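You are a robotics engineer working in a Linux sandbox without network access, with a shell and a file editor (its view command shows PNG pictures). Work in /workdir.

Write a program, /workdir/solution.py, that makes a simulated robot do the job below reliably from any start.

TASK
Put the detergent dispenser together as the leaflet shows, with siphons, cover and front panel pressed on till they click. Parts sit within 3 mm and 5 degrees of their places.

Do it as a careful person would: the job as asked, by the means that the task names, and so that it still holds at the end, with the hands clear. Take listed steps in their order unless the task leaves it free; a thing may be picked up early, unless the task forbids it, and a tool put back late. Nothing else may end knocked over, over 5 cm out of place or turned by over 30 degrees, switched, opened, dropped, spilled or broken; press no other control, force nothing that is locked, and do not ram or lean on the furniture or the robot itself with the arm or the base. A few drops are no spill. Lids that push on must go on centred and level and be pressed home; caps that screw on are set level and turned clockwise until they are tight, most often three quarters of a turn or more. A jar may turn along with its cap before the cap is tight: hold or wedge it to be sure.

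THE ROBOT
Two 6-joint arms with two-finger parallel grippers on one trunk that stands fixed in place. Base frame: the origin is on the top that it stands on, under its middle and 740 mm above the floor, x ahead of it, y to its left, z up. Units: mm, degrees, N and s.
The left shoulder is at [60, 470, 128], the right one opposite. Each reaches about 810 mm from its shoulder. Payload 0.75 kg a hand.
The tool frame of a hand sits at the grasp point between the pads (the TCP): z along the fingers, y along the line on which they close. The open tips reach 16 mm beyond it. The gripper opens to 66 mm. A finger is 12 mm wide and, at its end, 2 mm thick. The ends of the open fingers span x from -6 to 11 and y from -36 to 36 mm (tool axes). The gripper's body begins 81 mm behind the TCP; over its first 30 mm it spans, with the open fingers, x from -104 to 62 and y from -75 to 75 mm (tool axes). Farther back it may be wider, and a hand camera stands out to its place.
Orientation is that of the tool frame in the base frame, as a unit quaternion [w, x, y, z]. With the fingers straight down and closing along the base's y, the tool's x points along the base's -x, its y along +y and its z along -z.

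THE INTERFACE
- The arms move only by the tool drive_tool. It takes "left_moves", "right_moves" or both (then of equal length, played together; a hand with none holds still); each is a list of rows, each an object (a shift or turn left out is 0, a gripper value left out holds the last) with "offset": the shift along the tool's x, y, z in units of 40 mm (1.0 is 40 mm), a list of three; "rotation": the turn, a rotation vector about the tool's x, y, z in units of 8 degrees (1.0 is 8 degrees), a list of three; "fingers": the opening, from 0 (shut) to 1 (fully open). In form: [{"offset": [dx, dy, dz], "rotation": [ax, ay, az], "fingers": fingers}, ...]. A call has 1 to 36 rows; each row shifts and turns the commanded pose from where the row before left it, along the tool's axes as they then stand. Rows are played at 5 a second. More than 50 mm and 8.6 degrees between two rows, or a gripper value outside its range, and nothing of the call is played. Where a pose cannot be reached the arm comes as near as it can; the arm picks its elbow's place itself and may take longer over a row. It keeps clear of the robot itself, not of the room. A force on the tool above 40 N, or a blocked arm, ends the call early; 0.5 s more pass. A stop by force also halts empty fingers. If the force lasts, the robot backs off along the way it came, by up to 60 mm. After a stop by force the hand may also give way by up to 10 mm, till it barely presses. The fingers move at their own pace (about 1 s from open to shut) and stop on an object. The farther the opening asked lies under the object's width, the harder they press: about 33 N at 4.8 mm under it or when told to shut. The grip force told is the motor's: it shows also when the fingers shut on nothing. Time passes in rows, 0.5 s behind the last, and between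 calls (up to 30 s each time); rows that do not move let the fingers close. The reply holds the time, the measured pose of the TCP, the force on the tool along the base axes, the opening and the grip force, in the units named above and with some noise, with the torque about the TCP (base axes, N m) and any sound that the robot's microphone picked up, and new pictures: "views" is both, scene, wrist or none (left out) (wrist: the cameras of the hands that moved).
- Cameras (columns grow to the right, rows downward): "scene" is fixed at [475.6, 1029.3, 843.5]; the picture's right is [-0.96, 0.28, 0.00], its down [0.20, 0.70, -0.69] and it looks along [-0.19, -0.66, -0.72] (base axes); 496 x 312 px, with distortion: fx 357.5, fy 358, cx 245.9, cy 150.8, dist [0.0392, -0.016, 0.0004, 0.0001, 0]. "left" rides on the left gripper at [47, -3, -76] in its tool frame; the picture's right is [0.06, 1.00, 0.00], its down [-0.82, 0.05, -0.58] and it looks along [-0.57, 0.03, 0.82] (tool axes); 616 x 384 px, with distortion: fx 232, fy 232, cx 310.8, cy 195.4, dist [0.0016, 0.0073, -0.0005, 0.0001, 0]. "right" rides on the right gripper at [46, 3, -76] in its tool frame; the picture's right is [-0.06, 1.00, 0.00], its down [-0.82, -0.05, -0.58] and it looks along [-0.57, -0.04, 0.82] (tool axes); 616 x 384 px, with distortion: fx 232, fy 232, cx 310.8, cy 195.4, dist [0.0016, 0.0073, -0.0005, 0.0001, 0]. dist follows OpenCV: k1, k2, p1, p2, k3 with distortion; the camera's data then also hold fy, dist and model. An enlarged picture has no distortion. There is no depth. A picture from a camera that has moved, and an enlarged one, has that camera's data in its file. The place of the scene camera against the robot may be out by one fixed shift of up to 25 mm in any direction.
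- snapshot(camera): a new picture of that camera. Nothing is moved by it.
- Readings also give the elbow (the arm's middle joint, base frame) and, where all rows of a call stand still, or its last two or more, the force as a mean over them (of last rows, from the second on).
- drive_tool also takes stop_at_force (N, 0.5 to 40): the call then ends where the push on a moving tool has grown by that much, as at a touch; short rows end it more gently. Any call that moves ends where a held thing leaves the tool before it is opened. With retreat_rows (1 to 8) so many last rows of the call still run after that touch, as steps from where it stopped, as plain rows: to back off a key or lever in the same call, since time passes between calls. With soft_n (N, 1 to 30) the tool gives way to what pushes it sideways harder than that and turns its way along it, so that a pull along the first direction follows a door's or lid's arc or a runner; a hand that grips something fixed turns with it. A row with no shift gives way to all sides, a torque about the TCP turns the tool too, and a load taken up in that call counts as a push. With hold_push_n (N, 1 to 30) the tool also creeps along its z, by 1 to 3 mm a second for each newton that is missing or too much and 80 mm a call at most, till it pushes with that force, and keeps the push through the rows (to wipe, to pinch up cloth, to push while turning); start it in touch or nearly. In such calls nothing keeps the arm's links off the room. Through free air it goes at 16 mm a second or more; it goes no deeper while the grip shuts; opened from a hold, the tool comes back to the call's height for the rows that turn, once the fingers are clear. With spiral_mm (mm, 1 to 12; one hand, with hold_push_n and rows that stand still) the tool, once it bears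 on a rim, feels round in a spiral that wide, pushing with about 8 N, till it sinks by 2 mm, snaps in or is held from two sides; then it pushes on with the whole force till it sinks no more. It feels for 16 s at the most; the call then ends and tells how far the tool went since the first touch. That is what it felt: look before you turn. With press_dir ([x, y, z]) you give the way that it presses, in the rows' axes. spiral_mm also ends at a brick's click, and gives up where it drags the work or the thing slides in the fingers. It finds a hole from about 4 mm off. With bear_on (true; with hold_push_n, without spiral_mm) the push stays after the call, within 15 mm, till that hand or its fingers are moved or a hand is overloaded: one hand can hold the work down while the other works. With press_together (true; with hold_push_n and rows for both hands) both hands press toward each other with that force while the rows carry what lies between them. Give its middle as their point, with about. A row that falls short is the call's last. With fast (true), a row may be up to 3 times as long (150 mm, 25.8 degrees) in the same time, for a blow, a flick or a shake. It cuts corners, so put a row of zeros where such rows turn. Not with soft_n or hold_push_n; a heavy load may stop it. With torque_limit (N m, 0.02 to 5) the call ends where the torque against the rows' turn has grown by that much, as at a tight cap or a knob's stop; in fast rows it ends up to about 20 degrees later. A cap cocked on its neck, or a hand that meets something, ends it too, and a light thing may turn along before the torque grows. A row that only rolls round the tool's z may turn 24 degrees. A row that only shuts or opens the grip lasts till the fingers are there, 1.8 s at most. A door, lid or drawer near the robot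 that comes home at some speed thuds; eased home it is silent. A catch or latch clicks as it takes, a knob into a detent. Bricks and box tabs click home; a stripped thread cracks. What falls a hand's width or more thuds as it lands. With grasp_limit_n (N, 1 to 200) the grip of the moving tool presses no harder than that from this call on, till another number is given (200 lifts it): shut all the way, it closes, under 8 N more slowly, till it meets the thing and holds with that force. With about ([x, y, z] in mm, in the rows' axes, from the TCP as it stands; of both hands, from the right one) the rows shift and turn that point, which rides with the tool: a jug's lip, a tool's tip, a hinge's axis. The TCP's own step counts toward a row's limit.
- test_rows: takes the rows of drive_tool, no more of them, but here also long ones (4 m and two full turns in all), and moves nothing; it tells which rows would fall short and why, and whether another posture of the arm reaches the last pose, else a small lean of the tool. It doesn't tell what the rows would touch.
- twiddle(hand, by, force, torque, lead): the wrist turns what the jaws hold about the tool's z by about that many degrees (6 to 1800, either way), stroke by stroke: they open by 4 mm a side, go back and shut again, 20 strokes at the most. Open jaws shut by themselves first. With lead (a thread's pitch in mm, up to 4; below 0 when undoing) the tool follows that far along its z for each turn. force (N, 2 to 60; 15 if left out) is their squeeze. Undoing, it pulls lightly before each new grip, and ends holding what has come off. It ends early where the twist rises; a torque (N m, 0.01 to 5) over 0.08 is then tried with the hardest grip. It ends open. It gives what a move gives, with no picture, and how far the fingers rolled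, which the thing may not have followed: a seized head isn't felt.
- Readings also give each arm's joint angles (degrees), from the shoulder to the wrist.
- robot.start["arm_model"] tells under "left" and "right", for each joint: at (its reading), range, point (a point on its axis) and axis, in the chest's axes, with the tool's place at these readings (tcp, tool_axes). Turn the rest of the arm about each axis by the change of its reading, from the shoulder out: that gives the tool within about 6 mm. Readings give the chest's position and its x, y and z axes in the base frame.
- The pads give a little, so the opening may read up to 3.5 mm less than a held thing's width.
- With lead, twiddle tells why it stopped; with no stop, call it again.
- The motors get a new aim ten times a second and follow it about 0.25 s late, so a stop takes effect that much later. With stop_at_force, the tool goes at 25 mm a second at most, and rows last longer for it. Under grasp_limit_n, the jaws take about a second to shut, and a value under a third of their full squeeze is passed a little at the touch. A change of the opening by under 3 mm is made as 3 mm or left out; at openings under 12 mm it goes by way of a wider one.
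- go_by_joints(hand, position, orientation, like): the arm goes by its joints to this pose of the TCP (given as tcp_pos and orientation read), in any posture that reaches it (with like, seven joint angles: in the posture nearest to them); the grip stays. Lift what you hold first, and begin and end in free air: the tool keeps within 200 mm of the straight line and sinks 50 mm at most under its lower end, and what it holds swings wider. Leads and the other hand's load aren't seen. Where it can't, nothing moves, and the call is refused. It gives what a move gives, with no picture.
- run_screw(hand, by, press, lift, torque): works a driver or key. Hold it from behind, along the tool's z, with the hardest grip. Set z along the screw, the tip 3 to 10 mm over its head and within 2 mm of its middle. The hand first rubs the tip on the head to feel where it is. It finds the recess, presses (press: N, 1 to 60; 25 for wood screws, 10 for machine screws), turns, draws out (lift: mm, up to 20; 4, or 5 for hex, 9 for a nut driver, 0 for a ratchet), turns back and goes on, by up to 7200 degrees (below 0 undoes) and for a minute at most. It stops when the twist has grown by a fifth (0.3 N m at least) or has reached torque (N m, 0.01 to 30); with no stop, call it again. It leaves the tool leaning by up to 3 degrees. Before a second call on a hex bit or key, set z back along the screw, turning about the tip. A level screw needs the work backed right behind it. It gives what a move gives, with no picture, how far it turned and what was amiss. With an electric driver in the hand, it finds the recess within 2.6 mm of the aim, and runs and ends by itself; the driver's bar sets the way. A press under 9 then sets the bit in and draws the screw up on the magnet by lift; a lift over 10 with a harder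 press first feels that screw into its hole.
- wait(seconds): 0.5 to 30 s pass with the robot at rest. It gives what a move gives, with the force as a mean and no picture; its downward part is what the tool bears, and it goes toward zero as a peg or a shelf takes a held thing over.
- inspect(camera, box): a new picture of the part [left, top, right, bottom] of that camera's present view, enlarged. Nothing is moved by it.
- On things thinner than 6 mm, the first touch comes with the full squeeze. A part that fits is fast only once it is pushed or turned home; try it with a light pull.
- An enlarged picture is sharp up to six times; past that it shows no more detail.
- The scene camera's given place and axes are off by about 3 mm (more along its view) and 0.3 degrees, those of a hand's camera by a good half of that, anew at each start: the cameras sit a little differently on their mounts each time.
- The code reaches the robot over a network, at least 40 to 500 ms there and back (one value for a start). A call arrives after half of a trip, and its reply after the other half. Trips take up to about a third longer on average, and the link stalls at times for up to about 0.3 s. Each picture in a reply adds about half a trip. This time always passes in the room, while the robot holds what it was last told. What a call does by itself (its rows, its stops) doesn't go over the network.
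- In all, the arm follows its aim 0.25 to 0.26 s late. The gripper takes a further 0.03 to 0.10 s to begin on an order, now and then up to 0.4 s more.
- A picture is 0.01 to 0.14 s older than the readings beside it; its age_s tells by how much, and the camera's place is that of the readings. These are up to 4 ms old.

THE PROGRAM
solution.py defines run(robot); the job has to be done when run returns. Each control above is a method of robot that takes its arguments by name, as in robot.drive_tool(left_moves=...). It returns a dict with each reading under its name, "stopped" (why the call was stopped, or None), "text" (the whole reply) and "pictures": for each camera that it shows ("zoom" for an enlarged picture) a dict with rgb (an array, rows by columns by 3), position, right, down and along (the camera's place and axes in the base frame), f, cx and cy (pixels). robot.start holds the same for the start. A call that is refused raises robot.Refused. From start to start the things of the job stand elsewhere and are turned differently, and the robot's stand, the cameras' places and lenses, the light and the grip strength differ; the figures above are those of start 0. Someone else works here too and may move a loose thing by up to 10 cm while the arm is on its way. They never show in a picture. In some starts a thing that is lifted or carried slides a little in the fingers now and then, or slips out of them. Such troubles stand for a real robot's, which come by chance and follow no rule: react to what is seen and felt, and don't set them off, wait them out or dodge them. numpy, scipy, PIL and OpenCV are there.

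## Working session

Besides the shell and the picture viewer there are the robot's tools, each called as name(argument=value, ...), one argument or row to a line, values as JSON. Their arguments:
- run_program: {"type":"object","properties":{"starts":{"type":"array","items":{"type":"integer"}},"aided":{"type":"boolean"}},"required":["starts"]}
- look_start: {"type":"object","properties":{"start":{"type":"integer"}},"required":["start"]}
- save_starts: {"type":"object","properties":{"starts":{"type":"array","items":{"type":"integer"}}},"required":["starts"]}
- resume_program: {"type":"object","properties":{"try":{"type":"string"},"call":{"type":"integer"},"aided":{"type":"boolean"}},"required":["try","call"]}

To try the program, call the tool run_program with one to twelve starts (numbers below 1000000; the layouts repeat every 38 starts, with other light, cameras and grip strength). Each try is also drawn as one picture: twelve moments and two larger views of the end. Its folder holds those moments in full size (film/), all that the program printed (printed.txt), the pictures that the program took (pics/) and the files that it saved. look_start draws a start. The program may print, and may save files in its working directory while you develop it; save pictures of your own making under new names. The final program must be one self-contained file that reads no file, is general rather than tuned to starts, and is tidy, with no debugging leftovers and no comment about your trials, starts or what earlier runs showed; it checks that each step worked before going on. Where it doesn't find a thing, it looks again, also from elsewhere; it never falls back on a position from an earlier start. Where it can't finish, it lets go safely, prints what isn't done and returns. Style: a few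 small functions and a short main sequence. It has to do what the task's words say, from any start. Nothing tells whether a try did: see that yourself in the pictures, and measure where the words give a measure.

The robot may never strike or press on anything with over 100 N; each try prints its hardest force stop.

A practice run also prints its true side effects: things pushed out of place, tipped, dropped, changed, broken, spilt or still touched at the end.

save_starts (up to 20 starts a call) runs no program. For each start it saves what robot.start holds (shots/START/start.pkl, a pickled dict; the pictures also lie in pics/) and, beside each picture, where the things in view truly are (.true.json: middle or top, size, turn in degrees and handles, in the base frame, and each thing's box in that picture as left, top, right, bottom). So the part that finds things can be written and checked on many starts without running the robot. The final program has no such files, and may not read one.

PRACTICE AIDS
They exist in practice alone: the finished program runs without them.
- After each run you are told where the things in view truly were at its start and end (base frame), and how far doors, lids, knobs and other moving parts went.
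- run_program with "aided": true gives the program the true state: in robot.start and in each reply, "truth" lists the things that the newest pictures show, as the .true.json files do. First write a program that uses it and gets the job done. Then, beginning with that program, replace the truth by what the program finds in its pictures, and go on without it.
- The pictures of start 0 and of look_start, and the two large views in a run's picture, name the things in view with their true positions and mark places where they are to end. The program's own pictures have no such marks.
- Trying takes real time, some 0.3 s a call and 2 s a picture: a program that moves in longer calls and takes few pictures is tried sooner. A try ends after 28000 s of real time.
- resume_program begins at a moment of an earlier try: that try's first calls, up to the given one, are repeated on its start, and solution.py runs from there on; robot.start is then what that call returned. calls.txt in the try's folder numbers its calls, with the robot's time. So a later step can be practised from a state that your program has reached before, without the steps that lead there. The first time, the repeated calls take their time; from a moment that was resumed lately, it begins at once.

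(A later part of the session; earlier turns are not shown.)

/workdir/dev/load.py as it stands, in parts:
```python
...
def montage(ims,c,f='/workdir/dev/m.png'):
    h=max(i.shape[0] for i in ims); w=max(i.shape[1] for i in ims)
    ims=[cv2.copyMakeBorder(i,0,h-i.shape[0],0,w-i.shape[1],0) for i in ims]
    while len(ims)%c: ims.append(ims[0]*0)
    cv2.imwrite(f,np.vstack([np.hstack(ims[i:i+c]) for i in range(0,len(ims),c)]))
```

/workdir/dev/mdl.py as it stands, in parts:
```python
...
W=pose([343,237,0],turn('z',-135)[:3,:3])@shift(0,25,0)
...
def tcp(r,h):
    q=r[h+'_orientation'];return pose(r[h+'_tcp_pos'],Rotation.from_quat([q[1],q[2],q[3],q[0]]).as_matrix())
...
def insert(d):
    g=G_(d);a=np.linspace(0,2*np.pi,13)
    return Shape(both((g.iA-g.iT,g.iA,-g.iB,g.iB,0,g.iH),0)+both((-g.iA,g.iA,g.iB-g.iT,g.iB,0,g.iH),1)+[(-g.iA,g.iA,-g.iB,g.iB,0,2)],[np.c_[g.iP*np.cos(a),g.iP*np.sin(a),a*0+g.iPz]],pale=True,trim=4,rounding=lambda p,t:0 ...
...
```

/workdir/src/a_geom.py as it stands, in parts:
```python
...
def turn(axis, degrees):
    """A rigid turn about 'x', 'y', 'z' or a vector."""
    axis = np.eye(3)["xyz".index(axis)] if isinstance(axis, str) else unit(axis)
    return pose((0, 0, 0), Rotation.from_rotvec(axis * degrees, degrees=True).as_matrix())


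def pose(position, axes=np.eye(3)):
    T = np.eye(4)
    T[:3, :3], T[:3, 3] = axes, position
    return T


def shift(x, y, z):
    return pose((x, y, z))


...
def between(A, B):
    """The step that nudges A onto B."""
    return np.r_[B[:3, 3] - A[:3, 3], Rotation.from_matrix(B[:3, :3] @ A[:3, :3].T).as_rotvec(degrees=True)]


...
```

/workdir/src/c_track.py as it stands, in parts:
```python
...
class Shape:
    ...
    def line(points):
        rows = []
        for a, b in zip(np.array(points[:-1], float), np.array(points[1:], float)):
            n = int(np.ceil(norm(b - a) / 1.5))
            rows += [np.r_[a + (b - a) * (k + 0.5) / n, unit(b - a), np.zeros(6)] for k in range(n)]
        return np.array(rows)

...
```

View /workdir/dev/m.png

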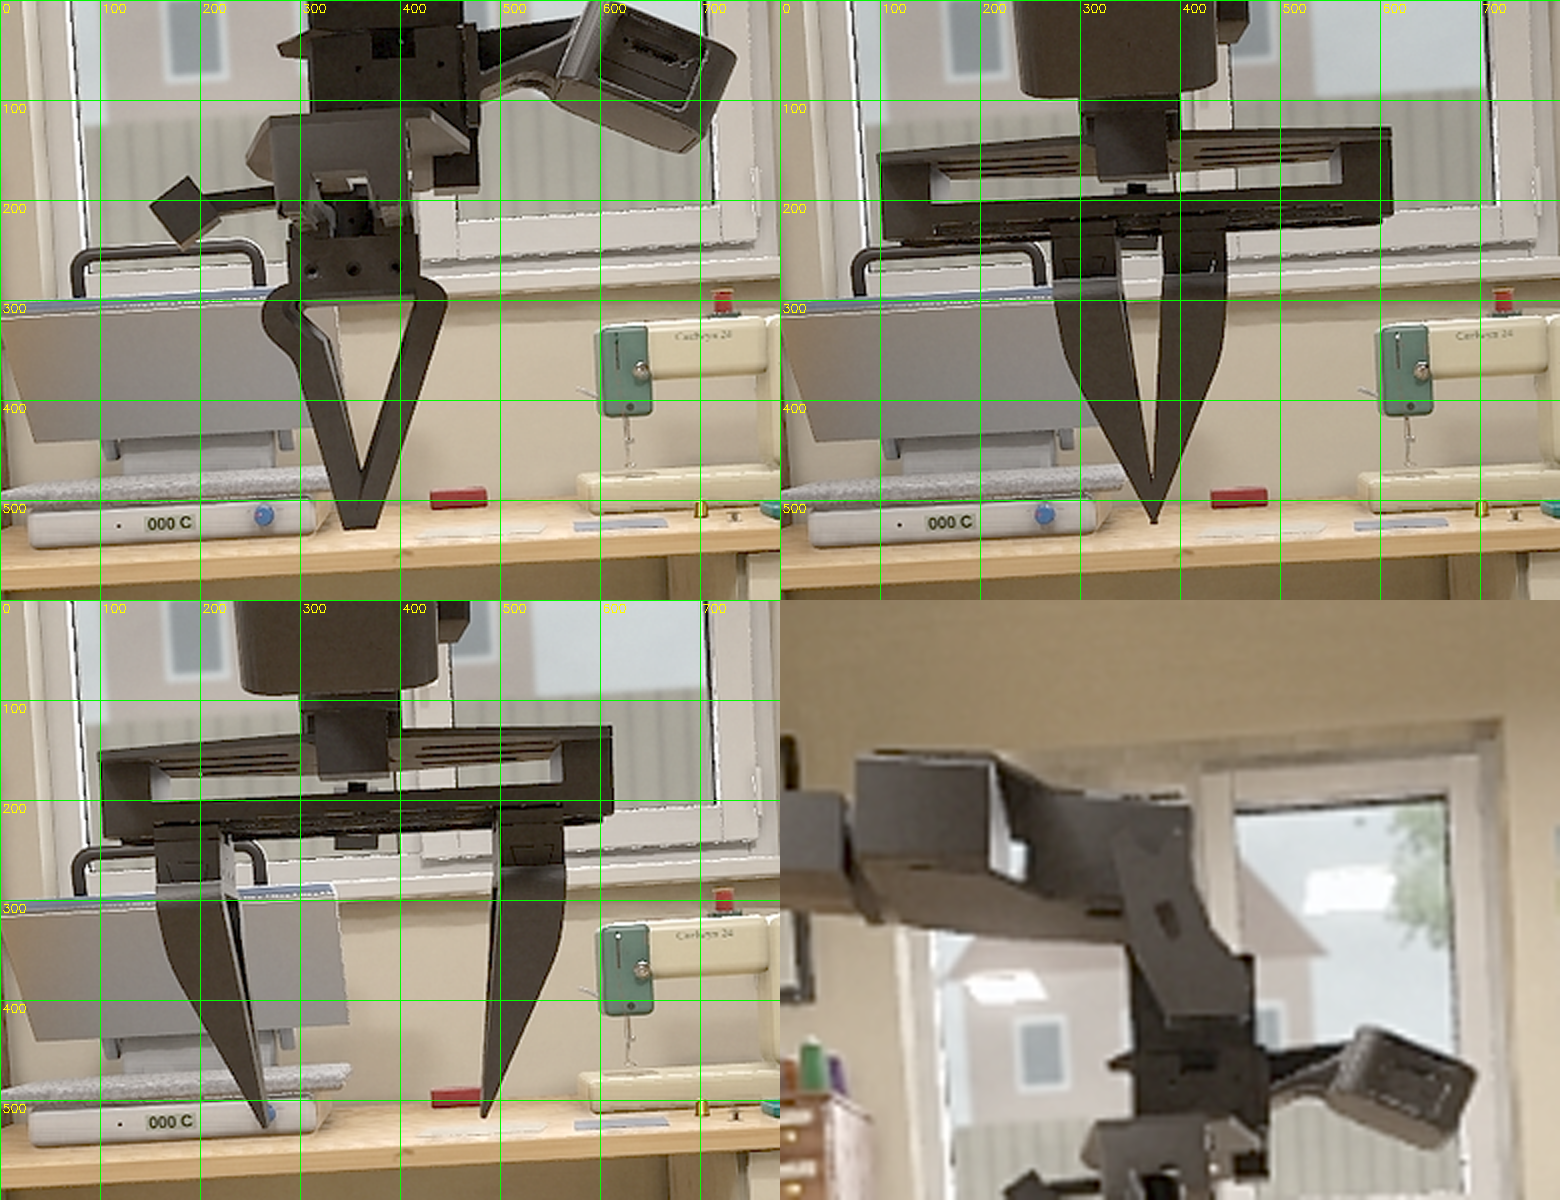

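```bash
cd /workdir
python3 - <<'E'
import pickle,numpy as np
np.set_printoptions(precision=1,suppress=True,linewidth=200)
S=set()
for s in range(40):
    r=pickle.load(open(f'shots/{s}/start.pkl','rb'))
    m=r['arm_model']
    if s==0: print(m['left']); print([k for k in r])
    S.add((tuple(r['chest position']),str(m['left']['joints'][0]['point']) if 'joints' in m['left'] else ''))
    if s<8: print(s,r['left_tcp_pos'],r['left_orientation'],r['left_joint angles'],r['right_tcp_pos'])
print(S)
E
```

```text
{'at': [28.0, -13.62, 0.01, 79.75, -0.04, 114.95, 28.0], 'range': [[-175.0, 175.0], [-104.0, 70.0], [0.0, 0.0], [2.0, 178.0], [-175.0, 175.0], [-105.0, 126.0], [-175.0, 175.0]], 'point': [[60.0, 470.0, -48.0], [60.0, 470.0, 0.0], [60.0, 470.0, 0.0], [48.7, 476.0, 305.6], [210.2, 390.1, 386.5], [291.0, 347.2, 427.0], [289.3, 348.2, 322.3]], 'axis': [[0.0, 0.0, -1.0], [0.4695, 0.8829, 0.0], [0.0, 0.0, 0.0], [0.4695, 0.8829, 0.0], [-0.8074, 0.4294, -0.4046], [0.4693, 0.8831, 0.0006], [0.0164, -0.0094, 0.9998]], 'slides': [False, False, False, False, False, False, False], 'tcp': [287.8, 349.1, 227.3], 'tool_axes': [[-0.9999, -0.0011, 0.0156], [-0.0009, 1.0, 0.0094], [-0.0156, 0.0094, -0.9998]]}
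['stopped', 'text', 't', 'left_tcp_pos', 'left_orientation', 'left_ft_force', 'left_torque', 'left_gripper_width', 'left_grip_force', 'left_joint angles', 'left_elbow', 'right_tcp_pos', 'right_orientation', 'right_ft_force', 'right_torque', 'right_gripper_width', 'right_grip_force', 'right_joint angles', 'right_elbow', 'chest position', 'chest axes', 'pictures', 'arm_model']
0 [287.8, 349.1, 355.4] [-0.008, -0.001, 1.0, 0.004] [28.0, -13.6, 0.0, 79.8, 0.0, 114.9, 28.0] [394.7, -470.2, 202.1]
1 [286.6, 344.8, 347.0] [-0.007, -0.001, 1.0, 0.004] [28.9, -14.2, 0.0, 82.0, 0.0, 113.1, 28.9] [394.7, -469.6, 202.3]
2 [350.2, 362.8, 306.5] [-0.009, 0.001, 1.0, 0.003] [20.3, -7.1, 0.0, 83.0, 0.0, 105.2, 20.2] [394.7, -470.3, 202.4]
3 [321.1, 416.5, 344.5] [-0.008, 0.0, 1.0, 0.002] [11.6, -12.9, 0.0, 81.4, 0.0, 112.5, 11.6] [395.0, -470.3, 202.5]
4 [275.7, 385.8, 294.7] [-0.007, 0.0, 1.0, 0.004] [21.3, -22.1, 0.0, 99.4, 0.0, 103.7, 21.3] [394.4, -469.0, 202.2]
5 [340.8, 392.8, 291.1] [-0.009, 0.0, 1.0, 0.003] [15.4, -11.2, 0.0, 90.2, 0.0, 102.0, 15.3] [394.6, -469.9, 202.2]
6 [315.8, 346.7, 325.1] [-0.008, 0.001, 1.0, 0.004] [25.8, -10.9, 0.0, 83.3, 0.0, 108.7, 25.6] [395.0, -469.9, 202.7]
7 [300.8, 357.9, 310.7] [-0.008, 0.0, 1.0, 0.005] [25.0, -15.1, 0.0, 90.1, -0.1, 106.0, 24.9] [394.6, -470.4, 201.9]
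{((-0.1, 0.1, 127.9), ''), ((-0.2, 0.1, 128.2), ''), ((0.2, -0.1, 128.0), ''), ((0.0, 0.2, 128.0), ''), ((0.0, 0.0, 128.1), ''), ((-0.1, 0.1, 128.1), ''), ((0.1, 0.1, 128.1), ''), ((-0.1, -0.0, 128.0), ''), ((-0.0, 0.1, 128.1), ''), ((0.1, 0.2, 128.0), ''), ((-0.0, -0.1, 128.0), ''), ((0.1, -0.1, 128.2), ''), ((0.1, 0.0, 128.0), ''), ((-0.0, -0.3, 128.0), ''), ((0.0, -0.1, 128.1), ''), ((0.0, -0.1, 127.9), ''), ((0.0, 0.0, 128.0), ''), ((-0.0, 0.0, 127.9), ''), ((0.2, 0.0, 128.1), ''), ((-0.1, -0.2, 128.0), ''), ((0.0, 0.1, 127.8), ''), ((-0.1, -0.0, 128.1), ''), ((-0.0, 0.1, 128.0), ''), ((0.0, -0.3, 127.9), '')}
```

```bash
cd /workdir; cat > src/b_arm.py <<'E'


# ---------------------------------------------------------------- the arms

UPPER_ARM, FOREARM, WRIST, BEND = 305.9, 300.0, 199.8, 11.31
SHOULDERS = {"left": np.array([60.0, 470, 128]), "right": np.array([60.0, -470, 128])}


def forward(q):
    """The tool's pose about the shoulder at these joint angles."""
    waist = turn("z", q[0])
    upper, fore = waist @ turn("y", q[1] + BEND), waist @ turn("y", q[1] + q[2])
    tool = fore @ turn("z", q[3]) @ turn("y", q[4]) @ turn("z", q[5])
    return pose(UPPER_ARM * upper[:3, 2] + FOREARM * fore[:3, 2] + WRIST * tool[:3, 2], tool[:3, :3])


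def inverse(T):
    """Joint angles for one or many tool poses about the shoulder; nan where it is too far."""
    x, y, z = np.moveaxis(T[..., :3, 3] - WRIST * T[..., :3, 2], -1, 0)
    far, waist, lean = np.sqrt(x * x + y * y + z * z), np.arctan2(y, x), np.arctan2(np.hypot(x, y), z)
    with np.errstate(invalid="ignore"):
        upper = lean - np.arccos((UPPER_ARM ** 2 + far ** 2 - FOREARM ** 2) / (2 * UPPER_ARM * far))
        fore = lean + np.arccos((FOREARM ** 2 + far ** 2 - UPPER_ARM ** 2) / (2 * FOREARM * far))
    c, s, cf, sf = (f(a)[..., None] for a in (waist, fore) for f in (np.cos, np.sin))
    ahead, side, up = c * T[..., 0, :3] + s * T[..., 1, :3], c * T[..., 1, :3] - s * T[..., 0, :3], T[..., 2, :3]
    across, along = cf * ahead - sf * up, sf * ahead + cf * up
    wrist = np.arctan2(side[..., 2], across[..., 2]), np.arccos(np.clip(along[..., 2], -1, 1)), np.arctan2(along[..., 1], -along[..., 0])
    return np.degrees(np.stack([waist, upper, fore - upper, *wrist], -1)) + [0, -BEND, BEND, 0, 0, 0]
E
cat > solution.py <<'E'
import sys,time; sys.path.insert(0,'/workdir/dev')
from load import *
from mdl import W,tcp
DOWN=np.diag([-1.,1,-1,1]);S=shift(*SHOULDERS['left'])
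class A:
    def __init__(s,rb): s.rb=rb;s.log=[];s.take(rb.start,'start');s.aim=s.read
    def take(s,r,tag):
        s.r=r;s.read=inv(S)@tcp(r,'left');s.q=inverse(s.read)
        s.log.append(dict(tag=tag,aim=getattr(s,'aim',s.read),read=s.read,r={k:v for k,v in r.items() if k!='pictures'}))
    def play(s,Ts,tag='',fingers=None,**k):
        rows=[]
        for T in Ts:
            d=between(np.eye(4),inv(s.aim)@T);s.aim=T
            rows.append(dict(offset=list(d[:3]/40),rotation=list(d[3:]/8),**({} if fingers is None else dict(fingers=fingers))))
        while rows:
            s.take(s.rb.drive_tool(left_moves=rows[:36],**k),tag);rows=rows[36:]
    def joints(s,q,tag='',still=1,**k):
        q0=inverse(s.aim);n=int(max(np.abs(q-q0).max()/4,norm(forward(q)[:3,3]-s.aim[:3,3])/30))+1
        s.play([forward(q0+(q-q0)*min(1,i/n)) for i in range(1,n+1+still)],tag,**k)
def at(x,y,z,yaw=90,tilt=0): return inv(S)@W@shift(x,y,z)@turn('z',yaw)@turn('y',tilt)@DOWN
def run(robot):
    a=A(robot);a.play([a.aim]*3,'zero',fingers=0)
    for T in (at(8,0,150),at(-225,-5,150),at(150,-115,150,30),at(300,-5,150),at(0,-150,120,0),at(-100,-130,120,90,40)):
        q=inverse(T);a.joints(q,'go',3)
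        for sg in (np.ones(6),np.array([1,-1,1,-1,1,-1.])):
            for k in [1,2,3,4,5,6,5,4,3,2,1,0,-1,-2,-3,-4,-5,-6,-5,-4,-3,-2,-1,0]:
                a.joints(q+sg*k*0.25,'ramp')
    T=S@at(-50,-150,150)
    qq=Rotation.from_matrix(T[:3,:3]).as_quat()
    for rep in range(2):
        r=robot.go_by_joints(hand='left',position=list(T[:3,3]+[0,0,40*rep]),orientation=[qq[3],*qq[:3]]);a.aim=inv(S)@shift(0,0,40*rep)@T;a.take(r,'gbj');a.play([a.aim]*3,'zero')
    for x,y in((-60,-150),(-290,-140)):
        a.joints(inverse(at(x,y,120)),'go');a.joints(inverse(at(x,y,60)),'go')
        for z in list(range(56,0,-3))+list(range(3,50,4)):
            a.play([at(x,y,z)]*3,'press')
            if a.r['stopped']: break
        a.joints(inverse(at(x,y,45)),'go')
        a.play([a.aim]*15,'hold',hold_push_n=20);print(a.r['text'])
        a.play([a.aim]*3,'after')
        a.play([a.aim@shift(0,0,-30)]*3,'up')
        a.joints(inverse(at(x,y,120)),'go')
    pickle.dump(a.log,open('log.pkl','wb'))
E
python3 - <<'E'
import sys;sys.path.insert(0,'/workdir/dev')
from load import *
for i in range(3):
    q=np.random.uniform([-90,-30,30,-80,10,-170],[90,40,150,80,120,170]);print(np.abs(inverse(forward(q))-q).max())
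E
```

```text
2.842170943040401e-14
2.842170943040401e-14
3.019806626980426e-14
```

run_program(
  starts=[28,9,21],
  aided=true,
)

```text
start 28: the program ran to its end; ended at 479 s after 345 calls; force stops 3, the hardest at 49 N; side effects: none; picture: runs/011_start28/film.png
truly, at the start (base frame, mm): long divider middle [516.0, 382.0, 35.0], turned -45.0 degrees; liquid baffle middle [467.0, 332.0, 38.0], turned -45.0 degrees; softener insert middle [283.0, 42.0, 31.0], turned -135.0 degrees; bleach insert middle [219.0, 106.0, 31.0], turned -135.0 degrees; softener siphon middle [173.0, 194.0, 29.0], turned -135.0 degrees; bleach siphon middle [131.0, 152.0, 29.0], turned -135.0 degrees; insert cover middle [148.0, 14.0, 24.0], turned -135.0 degrees; front panel middle [568.0, 434.0, 47.0], turned 135.0 degrees; detergent dispenser middle [356.0, 224.0, 37.0], turned -135.0 degrees; grey work board middle [343.0, 237.0, 12.0], turned -135.0 degrees; dispenser leaflet middle [530.0, 38.0, 133.0], turned -134.0 degrees
truly, at the end (base frame, mm): long divider middle [517.0, 382.0, 35.0], turned -45.0 degrees; liquid baffle middle [467.0, 332.0, 38.0], turned -45.0 degrees; softener insert middle [283.0, 42.0, 31.0], turned -135.0 degrees; bleach insert middle [220.0, 106.0, 31.0], turned -135.0 degrees; softener siphon middle [174.0, 195.0, 29.0], turned -135.0 degrees; bleach siphon middle [131.0, 152.0, 29.0], turned -135.0 degrees; insert cover middle [149.0, 14.0, 24.0], turned -135.0 degrees; front panel middle [569.0, 434.0, 47.0], turned 135.0 degrees; grey work board middle [343.0, 237.0, 12.0], turned -135.0 degrees; detergent dispenser middle [357.0, 224.0, 37.0], turned -135.0 degrees
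t: 439.2
left_tcp_pos: [300.4, 366.0, 27.4]
left_orientation: [0.011, 0.383, 0.924, 0.0]
left_ft_force: [2.5, -1.7, 2.2]
left_mean force: [-0.72, 0.42, 6.48]
left_torque: [0.16, 0.15, 0.02]
left_gripper_width: 0.0
left_grip_force: 0.0
left_joint angles: [23.4, -4.1, 0.0, 137.1, -0.1, 45.7, -21.5]
left_elbow: [94.9, 455.0, 432.1]
right_tcp_pos: [394.9, -469.2, 202.6]
right_orientation: [-0.01, -0.002, 1.0, 0.001]
right_ft_force: [-0.4, 0.0, 0.3]
right_mean force: [0.15, -0.04, 0.03]
right_torque: [-0.01, 0.0, -0.01]
right_gripper_width: 66.0
right_grip_force: 0.0
right_joint angles: [0.1, -3.7, 0.0, 99.2, 0.1, 85.6, -0.1]
right_elbow: [100.1, -470.1, 430.8]
left joints allow a turn about the tool's z of: [150.0, -190.0]
chest position: [-0.0, -0.0, 128.1]
chest axes: [[1.0, 0.0, 0.0], [0.0, 1.0, 0.0001], [0.0, -0.0001, 1.0]]
stops so far: 2, the hardest at 45 N
stopped in row 10 (left hand): the force on the tool passed its limit at 45 N (the readings are from after the stop); the commanded pose is now the measured one
t: 474.0
left_tcp_pos: [477.7, 521.0, 27.2]
left_orientation: [0.029, 0.381, 0.924, 0.009]
left_ft_force: [-4.9, 0.6, 22.7]
left_mean force: [-2.93, 0.39, 14.43]
left_torque: [0.01, 0.59, -0.03]
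left_gripper_width: 1.0
left_grip_force: 3.7
left_joint angles: [-7.3, 19.8, 0.0, 103.3, 0.9, 53.6, -52.7]
left_elbow: [215.9, 490.1, 390.2]
right_tcp_pos: [395.0, -469.2, 202.6]
right_orientation: [-0.01, -0.002, 1.0, 0.001]
right_ft_force: [0.0, -0.4, -0.2]
right_mean force: [-0.15, 0.03, 0.04]
right_torque: [0.02, 0.04, 0.01]
right_gripper_width: 66.0
right_grip_force: 0.1
right_joint angles: [0.1, -3.7, 0.0, 99.2, 0.1, 85.6, -0.1]
right_elbow: [100.1, -470.1, 430.8]
left joints allow a turn about the tool's z of: [120.0, -220.0]
chest position: [-0.0, -0.0, 128.1]
chest axes: [[1.0, 0.0, 0.0003], [0.0, 1.0, 0.0004], [-0.0003, -0.0004, 1.0]]
stops so far: 3, the hardest at 49 N

start 9: the program ran to its end; ended at 385 s after 341 calls; force stops 3, the hardest at 51 N; side effects: none; picture: runs/011_start9/film.png
truly, at the start (base frame, mm): long divider middle [516.0, 382.0, 35.0], turned -45.0 degrees; liquid baffle middle [467.0, 332.0, 38.0], turned -45.0 degrees; softener insert middle [283.0, 42.0, 31.0], turned -135.0 degrees; bleach insert middle [215.0, 150.0, 31.0], turned -103.0 degrees; softener siphon middle [173.0, 194.0, 29.0], turned -135.0 degrees; bleach siphon middle [131.0, 152.0, 29.0], turned -135.0 degrees; insert cover middle [148.0, 14.0, 24.0], turned -135.0 degrees; front panel middle [568.0, 434.0, 47.0], turned 135.0 degrees; detergent dispenser middle [356.0, 224.0, 37.0], turned -135.0 degrees; grey work board middle [343.0, 237.0, 12.0], turned -135.0 degrees
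truly, at the end (base frame, mm): long divider middle [517.0, 382.0, 35.0], turned -45.0 degrees; liquid baffle middle [467.0, 332.0, 38.0], turned -45.0 degrees; softener insert middle [283.0, 42.0, 31.0], turned -135.0 degrees; bleach insert middle [215.0, 150.0, 31.0], turned -103.0 degrees; softener siphon middle [174.0, 195.0, 29.0], turned -135.0 degrees; bleach siphon middle [131.0, 152.0, 29.0], turned -135.0 degrees; insert cover middle [149.0, 14.0, 24.0], turned -135.0 degrees; front panel middle [569.0, 434.0, 47.0], turned 135.0 degrees; grey work board middle [343.0, 237.0, 12.0], turned -135.0 degrees; detergent dispenser middle [356.0, 224.0, 37.0], turned -135.0 degrees
t: 352.7
left_tcp_pos: [298.9, 367.3, 26.9]
left_orientation: [0.003, 0.383, 0.924, 0.001]
left_ft_force: [2.2, 0.3, 3.9]
left_mean force: [-0.8, -0.32, 6.42]
left_torque: [0.1, 0.2, -0.05]
left_gripper_width: 0.0
left_grip_force: 0.6
left_joint angles: [23.4, -3.9, 0.0, 136.9, -0.1, 46.6, -21.6]
left_elbow: [96.2, 453.9, 431.0]
right_tcp_pos: [395.0, -468.6, 202.4]
right_orientation: [-0.009, -0.004, 1.0, -0.001]
right_ft_force: [-0.2, 0.2, 0.9]
right_mean force: [0.0, 0.02, 0.01]
right_torque: [0.03, -0.01, 0.01]
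right_gripper_width: 66.0
right_grip_force: 0.0
right_joint angles: [0.3, -3.7, 0.0, 99.3, -0.1, 85.5, -0.2]
right_elbow: [99.9, -470.2, 431.1]
left joints allow a turn about the tool's z of: [150.0, -190.0]
chest position: [0.2, 0.0, 128.1]
chest axes: [[1.0, 0.0, 0.0001], [0.0, 1.0, 0.0001], [-0.0001, -0.0001, 1.0]]
stops so far: 2, the hardest at 51 N
stopped in row 9 (left hand): the force on the tool passed its limit at 51 N (the readings are from after the stop); the commanded pose is now the measured one
t: 381.0
left_tcp_pos: [475.4, 522.5, 27.1]
left_orientation: [0.019, 0.381, 0.924, 0.008]
left_ft_force: [-5.4, -0.3, 22.6]
left_mean force: [-3.42, -0.54, 14.86]
left_torque: [0.09, 0.5, 0.03]
left_gripper_width: 2.8
left_grip_force: 2.7
left_joint angles: [-7.3, 20.0, 0.0, 102.9, 0.4, 54.7, -52.4]
left_elbow: [216.9, 489.9, 389.9]
right_tcp_pos: [395.0, -468.6, 202.4]
right_orientation: [-0.009, -0.004, 1.0, -0.001]
right_ft_force: [-0.9, 0.4, -0.2]
right_mean force: [0.04, 0.09, 0.07]
right_torque: [0.02, 0.0, -0.02]
right_gripper_width: 66.0
right_grip_force: 0.2
right_joint angles: [0.3, -3.7, 0.0, 99.3, -0.1, 85.5, -0.2]
right_elbow: [99.9, -470.2, 431.1]
left joints allow a turn about the tool's z of: [120.0, -220.0]
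chest position: [0.2, 0.0, 128.1]
chest axes: [[1.0, 0.0, 0.0003], [0.0, 1.0, 0.0004], [-0.0003, -0.0004, 1.0]]
stops so far: 3, the hardest at 51 N

start 21: the program ran to its end; ended at 367 s after 341 calls; force stops 3, the hardest at 50 N; side effects: none; picture: runs/011_start21/film.png
truly, at the start (base frame, mm): long divider middle [516.0, 382.0, 35.0], turned -45.0 degrees; liquid baffle middle [467.0, 332.0, 38.0], turned -45.0 degrees; softener insert middle [297.0, 68.0, 31.0], turned -18.0 degrees; bleach insert middle [192.0, 117.0, 31.0], turned -88.0 degrees; softener siphon middle [173.0, 194.0, 29.0], turned -135.0 degrees; bleach siphon middle [131.0, 152.0, 29.0], turned -135.0 degrees; insert cover middle [148.0, 14.0, 24.0], turned -135.0 degrees; front panel middle [568.0, 434.0, 47.0], turned 135.0 degrees; detergent dispenser middle [356.0, 224.0, 37.0], turned -135.0 degrees; grey work board middle [343.0, 237.0, 12.0], turned -135.0 degrees
truly, at the end (base frame, mm): long divider middle [517.0, 382.0, 35.0], turned -45.0 degrees; liquid baffle middle [467.0, 332.0, 38.0], turned -45.0 degrees; softener insert middle [297.0, 68.0, 31.0], turned -18.0 degrees; bleach insert middle [193.0, 117.0, 31.0], turned -88.0 degrees; insert cover middle [149.0, 14.0, 24.0], turned -135.0 degrees; front panel middle [569.0, 434.0, 47.0], turned 135.0 degrees; grey work board middle [343.0, 237.0, 12.0], turned -135.0 degrees; detergent dispenser middle [356.0, 224.0, 37.0], turned -135.0 degrees
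t: 335.8
left_tcp_pos: [298.5, 368.1, 27.1]
left_orientation: [0.007, 0.38, 0.925, -0.001]
left_ft_force: [1.1, 0.3, 1.8]
left_mean force: [-0.09, 0.27, 6.45]
left_torque: [0.09, 0.0, 0.01]
left_gripper_width: 0.0
left_grip_force: 0.1
left_joint angles: [23.1, -4.3, 0.0, 137.2, 0.1, 46.2, -21.7]
left_elbow: [94.0, 455.0, 431.9]
right_tcp_pos: [394.5, -470.0, 202.0]
right_orientation: [-0.009, 0.001, 1.0, -0.002]
right_ft_force: [-0.5, -0.6, 0.3]
right_mean force: [-0.12, -0.22, 0.03]
right_torque: [-0.05, -0.05, -0.02]
right_gripper_width: 66.0
right_grip_force: 0.1
right_joint angles: [0.1, -3.8, 0.0, 99.4, -0.2, 85.4, 0.3]
right_elbow: [100.0, -470.0, 431.0]
left joints allow a turn about the tool's z of: [150.0, -190.0]
chest position: [0.0, -0.1, 128.0]
chest axes: [[1.0, 0.0, 0.0001], [0.0, 1.0, 0.0001], [-0.0001, -0.0001, 1.0]]
stops so far: 2, the hardest at 50 N
stopped in row 9 (left hand): the force on the tool passed its limit at 50 N (the readings are from after the stop); the commanded pose is now the measured one
t: 363.0
left_tcp_pos: [475.0, 525.6, 27.1]
left_orientation: [0.027, 0.379, 0.925, 0.009]
left_ft_force: [-5.7, 0.7, 21.1]
left_mean force: [-3.25, 0.01, 14.64]
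left_torque: [0.08, 0.41, -0.08]
left_gripper_width: 1.0
left_grip_force: 2.4
left_joint angles: [-8.0, 19.6, 0.0, 103.6, 0.8, 53.7, -53.1]
left_elbow: [214.9, 491.9, 390.9]
right_tcp_pos: [394.5, -470.0, 202.0]
right_orientation: [-0.009, 0.001, 1.0, -0.002]
right_ft_force: [-1.3, -1.0, 1.0]
right_mean force: [0.01, 0.1, -0.05]
right_torque: [0.02, 0.02, 0.01]
right_gripper_width: 66.0
right_grip_force: 0.0
right_joint angles: [0.1, -3.8, 0.0, 99.4, -0.2, 85.4, 0.3]
right_elbow: [100.0, -470.0, 431.0]
left joints allow a turn about the tool's z of: [120.0, -220.0]
chest position: [0.0, -0.1, 128.0]
chest axes: [[1.0, 0.0, 0.0003], [0.0, 1.0, 0.0004], [-0.0003, -0.0004, 1.0]]
stops so far: 3, the hardest at 50 N
```

```bash
cd /workdir/dev; python3 -c "import matplotlib; print(matplotlib.__version__)"; cat > t6.py <<'E'
from load import *
def jac(q):
    T=forward(q);return np.array([between(T,forward(q+1e-4*e))/1e-4 for e in np.eye(6)]).T
if __name__=='__main__':
  for s in (28,9):
    L=pickle.load(open(f'/workdir/runs/011_start{s}/log.pkl','rb'))
    for i,l in enumerate(L):
        if l['tag']!='ramp' and (s==28 or l['tag'] not in('press',)):
            r=l['r'];F=np.r_[r.get('left_mean force',r['left_ft_force'])];d=between(l['aim'],l['read'])
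            if l['tag']=='press' and abs(F[2])<8 and i%3: continue
            print(i,l['tag'],'z%.0f'%(l['aim'][2,3]+128),'d',d.round(1),'dq',(inverse(l['read'])-inverse(l['aim'])),'F',F.round(0),(r['stopped'] or '')[:12])
E
python3 t6.py
```

```text
0 start z349 d [0. 0. 0. 0. 0. 0.] dq [0. 0. 0. 0. 0. 0.] F [ 1. -0. -0.] 
1 zero z349 d [0.1 0.  0.  0.  0.  0. ] dq [ 0.01  0.02 -0.02  0.   -0.    0.01] F [-0.  0.  0.] 
2 go z150 d [ 2.3  1.9  4.1 -0.  -0.6  0.6] dq [ 0.23 -0.39 -0.29  0.41  0.2  -0.45] F [ 1. -1.  4.] 
51 go z150 d [-2.3 -0.4 -1.7 -0.   0.5  0.2] dq [-0.04 -0.06  0.43 -0.13  0.13 -0.25] F [-12.   2.  -3.] 
100 go z150 d [ 5.  -2.1 -1.4  0.6 -0.2  0.6] dq [ 0.49  1.08 -0.85  0.37  0.22 -0.23] F [ 4. -8.  2.] 
149 go z150 d [ 1.8  2.2 -4.7  0.9 -0.5 -0. ] dq [-0.02  0.32  0.4   0.66  0.08 -0.07] F [-1. 10. -2.] 
198 go z120 d [ 1.5 -3.6  0.7  0.2 -0.2 -0.2] dq [-0.67  0.59 -0.66  0.28  0.05 -0.55] F [ 5. -6.  1.] 
199 go z120 d [ 1.3 -3.5  0.6  0.2 -0.2 -0.2] dq [-0.68  0.56 -0.61  0.28  0.04 -0.56] F [ 5. -6.  1.] 
248 go z120 d [-1.4 -4.2 -0.7 -0.6  0.2 -0.8] dq [-0.61 -0.02  0.05 -0.38 -0.19  0.45] F [-8.  4. -1.] 
297 gbj z150 d [-1.2 -0.9 -4.2  0.9  0.9 -0.2] dq [-0.61  0.91  0.04  0.4   0.23 -0.55] F [ 7. -5.  2.] 
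298 zero z150 d [-1.2 -0.4 -4.4  0.8  0.8 -0. ] dq [-0.52  0.8   0.17  0.41  0.08 -0.6 ] F [ 5. -4.  1.] 
299 gbj z190 d [-3.5  0.3 -9.7  1.   1.6 -0.2] dq [-0.48  0.92  1.1   0.24 -0.17 -0.33] F [-0. -2. -5.] 
300 zero z190 d [-3.1 -0.  -9.   1.   1.5 -0.1] dq [-0.5   0.91  0.97  0.24 -0.14 -0.47] F [-1. -1. -5.] 
301 go z120 d [-2.2 -0.  -0.3  0.1  0.1 -0. ] dq [-0.29 -0.29  0.33  0.12  0.08 -0.31] F [ 0. -2.  4.] 
302 go z60 d [-1.2 -0.4  0.1  0.2  0.2 -0.2] dq [-0.28 -0.04  0.02  0.14  0.25 -0.18] F [ 0. -2.  4.] 
303 press z56 d [-0.8 -0.4  0.1  0.2  0.2 -0.1] dq [-0.24  0.02 -0.05  0.14  0.26 -0.19] F [ 0. -2.  4.] 
306 press z47 d [-0.9 -0.5 -0.2  0.2  0.2 -0.1] dq [-0.27  0.05 -0.01  0.14  0.19 -0.23] F [ 1. -1.  4.] 
309 press z38 d [-1.1 -0.2 -0.7  0.2  0.2 -0.1] dq [-0.23  0.08  0.09  0.15  0.06 -0.19] F [ 1. -2.  4.] 
312 press z29 d [-1.5  0.1 -0.8  0.2  0.2 -0.1] dq [-0.2   0.02  0.19  0.15  0.03 -0.17] F [ 1. -1.  4.] 
313 press z26 d [-1.4 -0.   1.2  0.2  0.2 -0.1] dq [-0.22 -0.27  0.01  0.15  0.5  -0.18] F [-1.  0. 12.] 
314 press z23 d [-1.4 -0.1  4.1  0.2  0.2 -0.1] dq [-0.24 -0.73 -0.21  0.15  1.17 -0.2 ] F [-5.  2. 23.] 
315 press z20 d [-1.4 -0.1  6.9  0.   0.1 -0. ] dq [-0.15 -1.25 -0.33 -0.    1.7  -0.12] F [-9.  3. 38.] 
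316 press z17 d [-0.2 -0.2 10.2 -0.  -0.4 -0. ] dq [-0.16 -1.87 -0.48  0.17  2.01 -0.24] F [-0.  1.  8.] 
317 press z14 d [-0.2 -0.2 13.1 -0.2 -0.4 -0. ] dq [-0.07 -2.42 -0.59  0.01  2.56 -0.05] F [-3.  2. 18.] 
318 press z11 d [-0.2 -0.2 15.9 -0.2 -0.4 -0. ] dq [-0.07 -2.9  -0.77  0.01  3.22 -0.05] F [-7.  4. 32.] 
319 press z8 d [-0.2 -0.1 19.2 -0.2 -0.4 -0. ] dq [-0.05 -3.47 -0.98  0.01  3.99 -0.03] F [-9.  5. 40.] stopped in r
320 go z45 d [-4.   1.7 12.5  0.3  0.4  0.1] dq [-0.1  -2.21 -0.62  0.13  3.29 -0.25] F [-1.  0. -6.] 
321 hold z45 d [  3.4  -1.8 -17.6  -0.5  -1.2  -0. ] dq [-0.09  2.54  1.57  0.03 -5.37 -0.08] F [-1.  0.  6.] stopped in r
322 after z45 d [  3.4  -1.8 -17.6  -0.5  -1.3  -0. ] dq [-0.09  2.48  1.65  0.03 -5.5  -0.08] F [ 3. -2.  1.] 
323 up z75 d [ -0.1  -0.1 -21.9  -0.2  -0.5   0.1] dq [-0.04  2.38  2.6   0.01 -5.56 -0.13] F [-1. -0. -5.] 
324 go z120 d [  1.3  -0.1 -22.    0.   -0.3   0.1] dq [-0.    2.01  2.72  0.13 -4.95 -0.14] F [ 0.  1. -5.] 
325 go z120 d [ -0.9  -4.8 -17.6  -0.8  -0.7   0.2] dq [-0.23  0.44  2.93 -0.91 -3.93 -0.09] F [-10.  -2.  -2.] 
326 go z60 d [  5.4  -3.8 -11.9  -0.7  -1.6   0.2] dq [-0.2   1.01  1.04 -0.99 -3.54  0.11] F [ 2. -1.  4.] 
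327 press z56 d [  5.4  -3.9 -11.9  -0.6  -1.5   0.3] dq [-0.25  1.08  0.92 -0.93 -3.4  -0.1 ] F [ 2. -0.  4.] 
330 press z47 d [  6.1  -3.6 -13.5  -0.7  -1.4   0.2] dq [-0.17  1.44  0.72 -1.07 -3.5   0.22] F [ 0. -0.  3.] 
333 press z38 d [  7.   -3.3 -10.4  -0.8  -1.5   0.2] dq [-0.11  1.27  0.31 -1.15 -3.01  0.34] F [ 1. -0.  9.] 
334 press z35 d [ 7.  -3.3 -7.5 -0.8 -1.5  0.2] dq [-0.11  0.99  0.11 -1.15 -2.53  0.34] F [ 1. -1. 14.] 
335 press z32 d [ 6.9 -3.3 -4.6 -0.7 -2.   0.2] dq [-0.13  0.47  0.32 -1.12 -2.63  0.32] F [-1. -1. 19.] 
336 press z29 d [ 6.9 -3.3 -1.6 -0.6 -2.1  0.2] dq [-0.15  0.08  0.27 -1.07 -2.35  0.27] F [-4. -1. 23.] 
337 press z26 d [ 6.9 -3.3  1.3 -0.7 -2.2  0.2] dq [-0.12 -0.27  0.17 -1.15 -2.01  0.34] F [-5. -1. 29.] 
338 press z23 d [ 7.  -3.3  4.2 -0.7 -2.2  0.2] dq [-0.12 -0.55 -0.02 -1.15 -1.52  0.34] F [-7. -1. 32.] 
339 press z20 d [ 7.  -3.3  7.1 -0.6 -2.4  0.2] dq [-0.14 -0.94 -0.05 -1.1  -1.27  0.29] F [-8. -1. 37.] 
341 go z45 d [ 1.7 -4.3  0.8 -0.9 -1.2  0.2] dq [-0.12 -0.53  0.67 -1.21 -1.26  0.32] F [-0.  0. -6.] 
342 hold z45 d [ 11.   -2.4 -17.8  -0.3  -3.5   0.2] dq [-0.16  1.57  1.55 -0.93 -6.52  0.19] F [-3.  0. 14.] 
343 after z45 d [ 11.1  -2.4 -17.8  -0.3  -3.5   0.2] dq [-0.16  1.59  1.52 -0.93 -6.51  0.19] F [-5.  0. 22.] 
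344 up z75 d [  1.8  -3.7 -42.4  -0.7  -1.1   0.2] dq [-0.14  3.44  3.88 -0.99 -8.3   0.21] F [-1.  1. -5.] 
345 go z120 d [ -0.5  -4.1 -40.5  -0.7  -1.1   0.3] dq [-0.15  1.91  5.5  -0.91 -8.39 -0.1 ] F [-0.  2. -5.] 
0 start z345 d [0. 0. 0. 0. 0. 0.] dq [0. 0. 0. 0. 0. 0.] F [-0.  0.  2.] 
1 zero z345 d [-0.3  0.1  0.1  0.1  0.1 -0. ] dq [-0.05  0.05 -0.06  0.03  0.17 -0.03] F [-2.  1. -3.] 
2 go z150 d [ 3.1  3.   3.6 -0.1 -0.5  0.7] dq [ 0.5  -0.34 -0.25  0.26  0.19 -0.25] F [ 1. -1.  3.] 
51 go z150 d [-0.6 -1.1 -2.8  0.1  0.7  0.1] dq [-0.11  0.5  -0.24 -0.09  0.46 -0.17] F [-11.   2.  -3.] 
100 go z150 d [ 3.6 -1.1 -1.8  0.8 -0.1  0.6] dq [ 0.29  0.99 -0.67  0.42  0.38 -0.45] F [ 4. -7.  2.] 
149 go z150 d [ 2.   1.9 -4.3  1.  -0.4 -0.2] dq [0.04 0.43 0.16 0.57 0.27 0.15] F [-1. 12. -3.] 
198 go z120 d [ 0.5 -2.8  0.6  0.   0.  -0.1] dq [-0.46  0.36 -0.44  0.    0.08 -0.38] F [ 4. -6.  2.] 
199 go z120 d [ 0.5 -2.7  0.5  0.1  0.  -0.1] dq [-0.48  0.42 -0.47  0.06  0.15 -0.43] F [ 4. -6.  1.] 
248 go z120 d [-1.1 -3.3 -0.8 -0.2  0.3 -0.7] dq [-0.55  0.17 -0.04 -0.18  0.02  0.33] F [-8.  4. -1.] 
297 gbj z150 d [-0.8 -0.3 -3.8  0.8  1.  -0.2] dq [-0.36  0.98 -0.11  0.28  0.41 -0.26] F [ 5. -4.  2.] 
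298 zero z150 d [-1.  -0.3 -4.   0.7  1.1 -0.2] dq [-0.29  0.95 -0.04  0.17  0.36 -0.16] F [ 6. -4.  2.] 
299 gbj z190 d [-3.3  0.9 -9.7  1.   1.7 -0.1] dq [-0.24  0.97  1.06  0.12 -0.07 -0.19] F [-0.  0. -5.] 
300 zero z190 d [-3.2  0.7 -9.1  1.   1.7 -0.1] dq [-0.27  0.99  0.93  0.12  0.04 -0.22] F [-0. -1. -5.] 
301 go z120 d [-0.5 -1.8  0.1  0.3  0.5 -0.2] dq [-0.5   0.42 -0.41  0.11  0.57 -0.36] F [ 1. -2.  4.] 
302 go z60 d [-0.8 -1.6 -0.7  0.3  0.4 -0.2] dq [-0.48  0.36 -0.22  0.13  0.32 -0.38] F [ 1. -1.  4.] 
317 go z45 d [-4.1  2.2  5.3  0.6  1.1  0.1] dq [ 0.01 -0.78 -0.42  0.12  2.46 -0.14] F [-0. -0. -5.] 
318 hold z45 d [  1.9  -0.5 -18.1  -0.   -0.4  -0. ] dq [-0.03  2.83  1.34  0.16 -4.52 -0.12] F [-1. -0.  6.] stopped in r
319 after z45 d [  1.9  -0.5 -18.1  -0.2  -0.4  -0. ] dq [ 0.05  2.77  1.42  0.01 -4.65  0.08] F [ 2. -0.  4.] 
320 up z75 d [ -2.    0.9 -21.1   0.2   0.4  -0. ] dq [ 0.01  2.53  2.25 -0.01 -4.32  0.04] F [-0.  1. -5.] 
321 go z120 d [ -1.8   0.6 -23.1   0.1   0.3  -0. ] dq [-0.04  1.9   3.06 -0.01 -4.62 -0.01] F [-0.  1. -5.] 
322 go z120 d [ -2.   -3.1 -19.4  -0.5   0.1   0.2] dq [-0.17  0.83  2.72 -0.49 -3.42 -0.23] F [-9. -2. -2.] 
323 go z60 d [  4.1  -2.4 -15.5  -0.4  -0.6   0.2] dq [-0.19  1.69  0.73 -0.51 -2.96 -0.16] F [ 2. -0.  4.] 
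337 go z45 d [-0.  -2.2 -1.6 -0.4  0.   0.2] dq [-0.13  0.14  0.14 -0.41 -0.2  -0.15] F [-0.  0. -6.] 
338 hold z45 d [  8.7  -0.9 -17.9   0.   -2.4   0.2] dq [-0.14  1.81  1.14 -0.35 -5.3  -0.13] F [-3. -1. 15.] 
339 after z45 d [  8.7  -0.9 -17.9   0.   -2.4   0.2] dq [-0.14  1.81  1.14 -0.35 -5.3  -0.13] F [-6. -1. 22.] 
340 up z75 d [  0.6  -2.4 -42.7  -0.4  -0.1   0.2] dq [-0.14  3.83  3.31 -0.49 -7.17 -0.11] F [-0. -0. -5.] 
341 go z120 d [  0.5  -2.4 -43.3  -0.4  -0.1   0.2] dq [-0.14  2.9   4.6  -0.45 -7.53 -0.18] F [ 0.  1. -5.] Traceback (most recent call last):
  File "<string>", line 1, in <module>
    import matplotlib; print(matplotlib.__version__)
    ^^^^^^^^^^^^^^^^^
ModuleNotFoundError: No module named 'matplotlib'
```

```bash
cd /workdir/dev; cat > t7.py <<'E'
from t6 import *
L=pickle.load(open(f'/workdir/runs/011_start28/log.pkl','rb'))
for i in (297,315,316,319,340): print(i,L[i]['r']['stopped'],'|',L[i]['r']['text'].split('chest axes')[1][60:])
ims=[]
for s in (28,9):
    L=pickle.load(open(f'/workdir/runs/011_start{s}/log.pkl','rb'))
    R=[l for l in L if l['tag']=='ramp']
    qa=np.array([inverse(l['aim']) for l in R]);q=np.array([inverse(l['read']) for l in R])
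    tau=[]
    for l,x in zip(R,q):
        J=jac(x);r=l['r'];J[:3]*=180/np.pi/1000
        tau.append(J.T@np.r_[r['left_ft_force'],r['left_torque']])
    tau=np.array(tau)
    for j in range(6):
        im=np.full((240,240*6,3),255,np.uint8);out=[]
        for k in range(6):
            sl=slice(46*k,46*k+46);c=qa[sl,j].mean()
            P=np.c_[120+240*k+(qa[sl,j]-c)*55,120-(q[sl,j]-c)*55].astype(np.int32)
            cv2.line(im,(240*k,240),(240*k+240,0),(200,200,200));cv2.polylines(im,[P[:23]],False,(0,0,255));cv2.polylines(im,[P[22:]],False,(255,0,0))
            e=(q-qa)[sl,j];A=np.polyfit(e,tau[sl,j],1);out.append('K%.2f c%.2f d%.2f'%(A[0],-A[1]/A[0],(np.percentile(e,88)-np.percentile(e,12))/2))
        print(s,j,' | '.join(out))
        if s==28: ims.append(im)
montage(ims,1)
E
python3 t7.py
```

```text
297 None | 
315 None | , 1.0]]
316 None | , 1.0]]
319 stopped in row 3 (left hand): the force on the tool passed its limit at 45 N (the readings are from after the stop); the commanded pose is now the measured one | 
stops so far: 1, the hardest at 45 N
stopped in row 3 (left hand): the force on the tool passed its limit at 45 N (the readings are from after the stop); the commanded pose is now the measured one
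340 stopped in row 2 (left hand): the force on the tool passed its limit at 49 N (the readings are from after the stop); the commanded pose is now the measured one | -0.0001, 1.0]]
stops so far: 3, the hardest at 49 N
stopped in row 2 (left hand): the force on the tool passed its limit at 49 N (the readings are from after the stop); the commanded pose is now the measured one
28 0 K0.81 c-0.00 d0.46 | K0.73 c0.07 d0.42 | K0.87 c-0.23 d0.41 | K0.88 c-0.22 d0.43 | K0.64 c-0.30 d0.41 | K0.63 c-0.26 d0.48
28 1 K0.89 c0.04 d0.62 | K0.81 c0.12 d0.76 | K0.54 c0.14 d0.45 | K1.24 c0.57 d0.69 | K0.45 c-0.06 d0.45 | K1.04 c0.29 d0.60
28 2 K3.74 c-0.17 d0.47 | K3.69 c-0.10 d0.53 | K3.72 c-0.01 d0.58 | K3.28 c-0.34 d0.55 | K3.51 c-0.17 d0.51 | K3.10 c-0.37 d0.43
28 3 K0.35 c0.31 d0.19 | K0.35 c-0.31 d0.16 | K0.30 c0.55 d0.24 | K0.41 c0.68 d0.19 | K0.25 c0.25 d0.31 | K0.39 c-0.15 d0.29
28 4 K3.43 c0.11 d0.23 | K3.41 c0.07 d0.21 | K1.78 c0.07 d0.21 | K1.65 c0.21 d0.40 | K0.68 c0.14 d0.29 | K2.01 c0.13 d0.23
28 5 K0.28 c-0.11 d0.42 | K0.25 c0.00 d0.52 | K0.25 c-0.38 d0.46 | K0.32 c-0.29 d0.38 | K0.22 c-0.25 d0.46 | K0.25 c-0.04 d0.33
9 0 K0.87 c0.01 d0.40 | K0.57 c-0.05 d0.41 | K0.81 c-0.19 d0.39 | K0.85 c-0.29 d0.41 | K0.70 c-0.35 d0.39 | K0.77 c-0.23 d0.41
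9 1 K1.29 c0.25 d0.58 | K1.07 c0.47 d0.64 | K0.57 c0.12 d0.44 | K1.26 c0.66 d0.68 | K0.14 c-0.25 d0.37 | K1.02 c0.29 d0.58
9 2 K3.63 c-0.11 d0.46 | K3.75 c-0.29 d0.43 | K3.68 c0.03 d0.51 | K3.66 c-0.39 d0.40 | K4.12 c-0.20 d0.44 | K3.08 c-0.36 d0.42
9 3 K0.70 c0.14 d0.18 | K0.33 c-0.23 d0.23 | K0.32 c0.36 d0.21 | K0.27 c0.55 d0.17 | K0.42 c0.17 d0.26 | K0.37 c-0.06 d0.21
9 4 K2.43 c0.18 d0.20 | K2.12 c0.29 d0.22 | K2.65 c0.19 d0.22 | K2.16 c0.48 d0.35 | K1.16 c0.21 d0.28 | K1.20 c0.36 d0.26
9 5 K0.32 c-0.01 d0.32 | K0.27 c0.05 d0.38 | K0.24 c-0.23 d0.37 | K0.29 c-0.23 d0.32 | K0.25 c-0.11 d0.32 | K0.23 c0.02 d0.27
```

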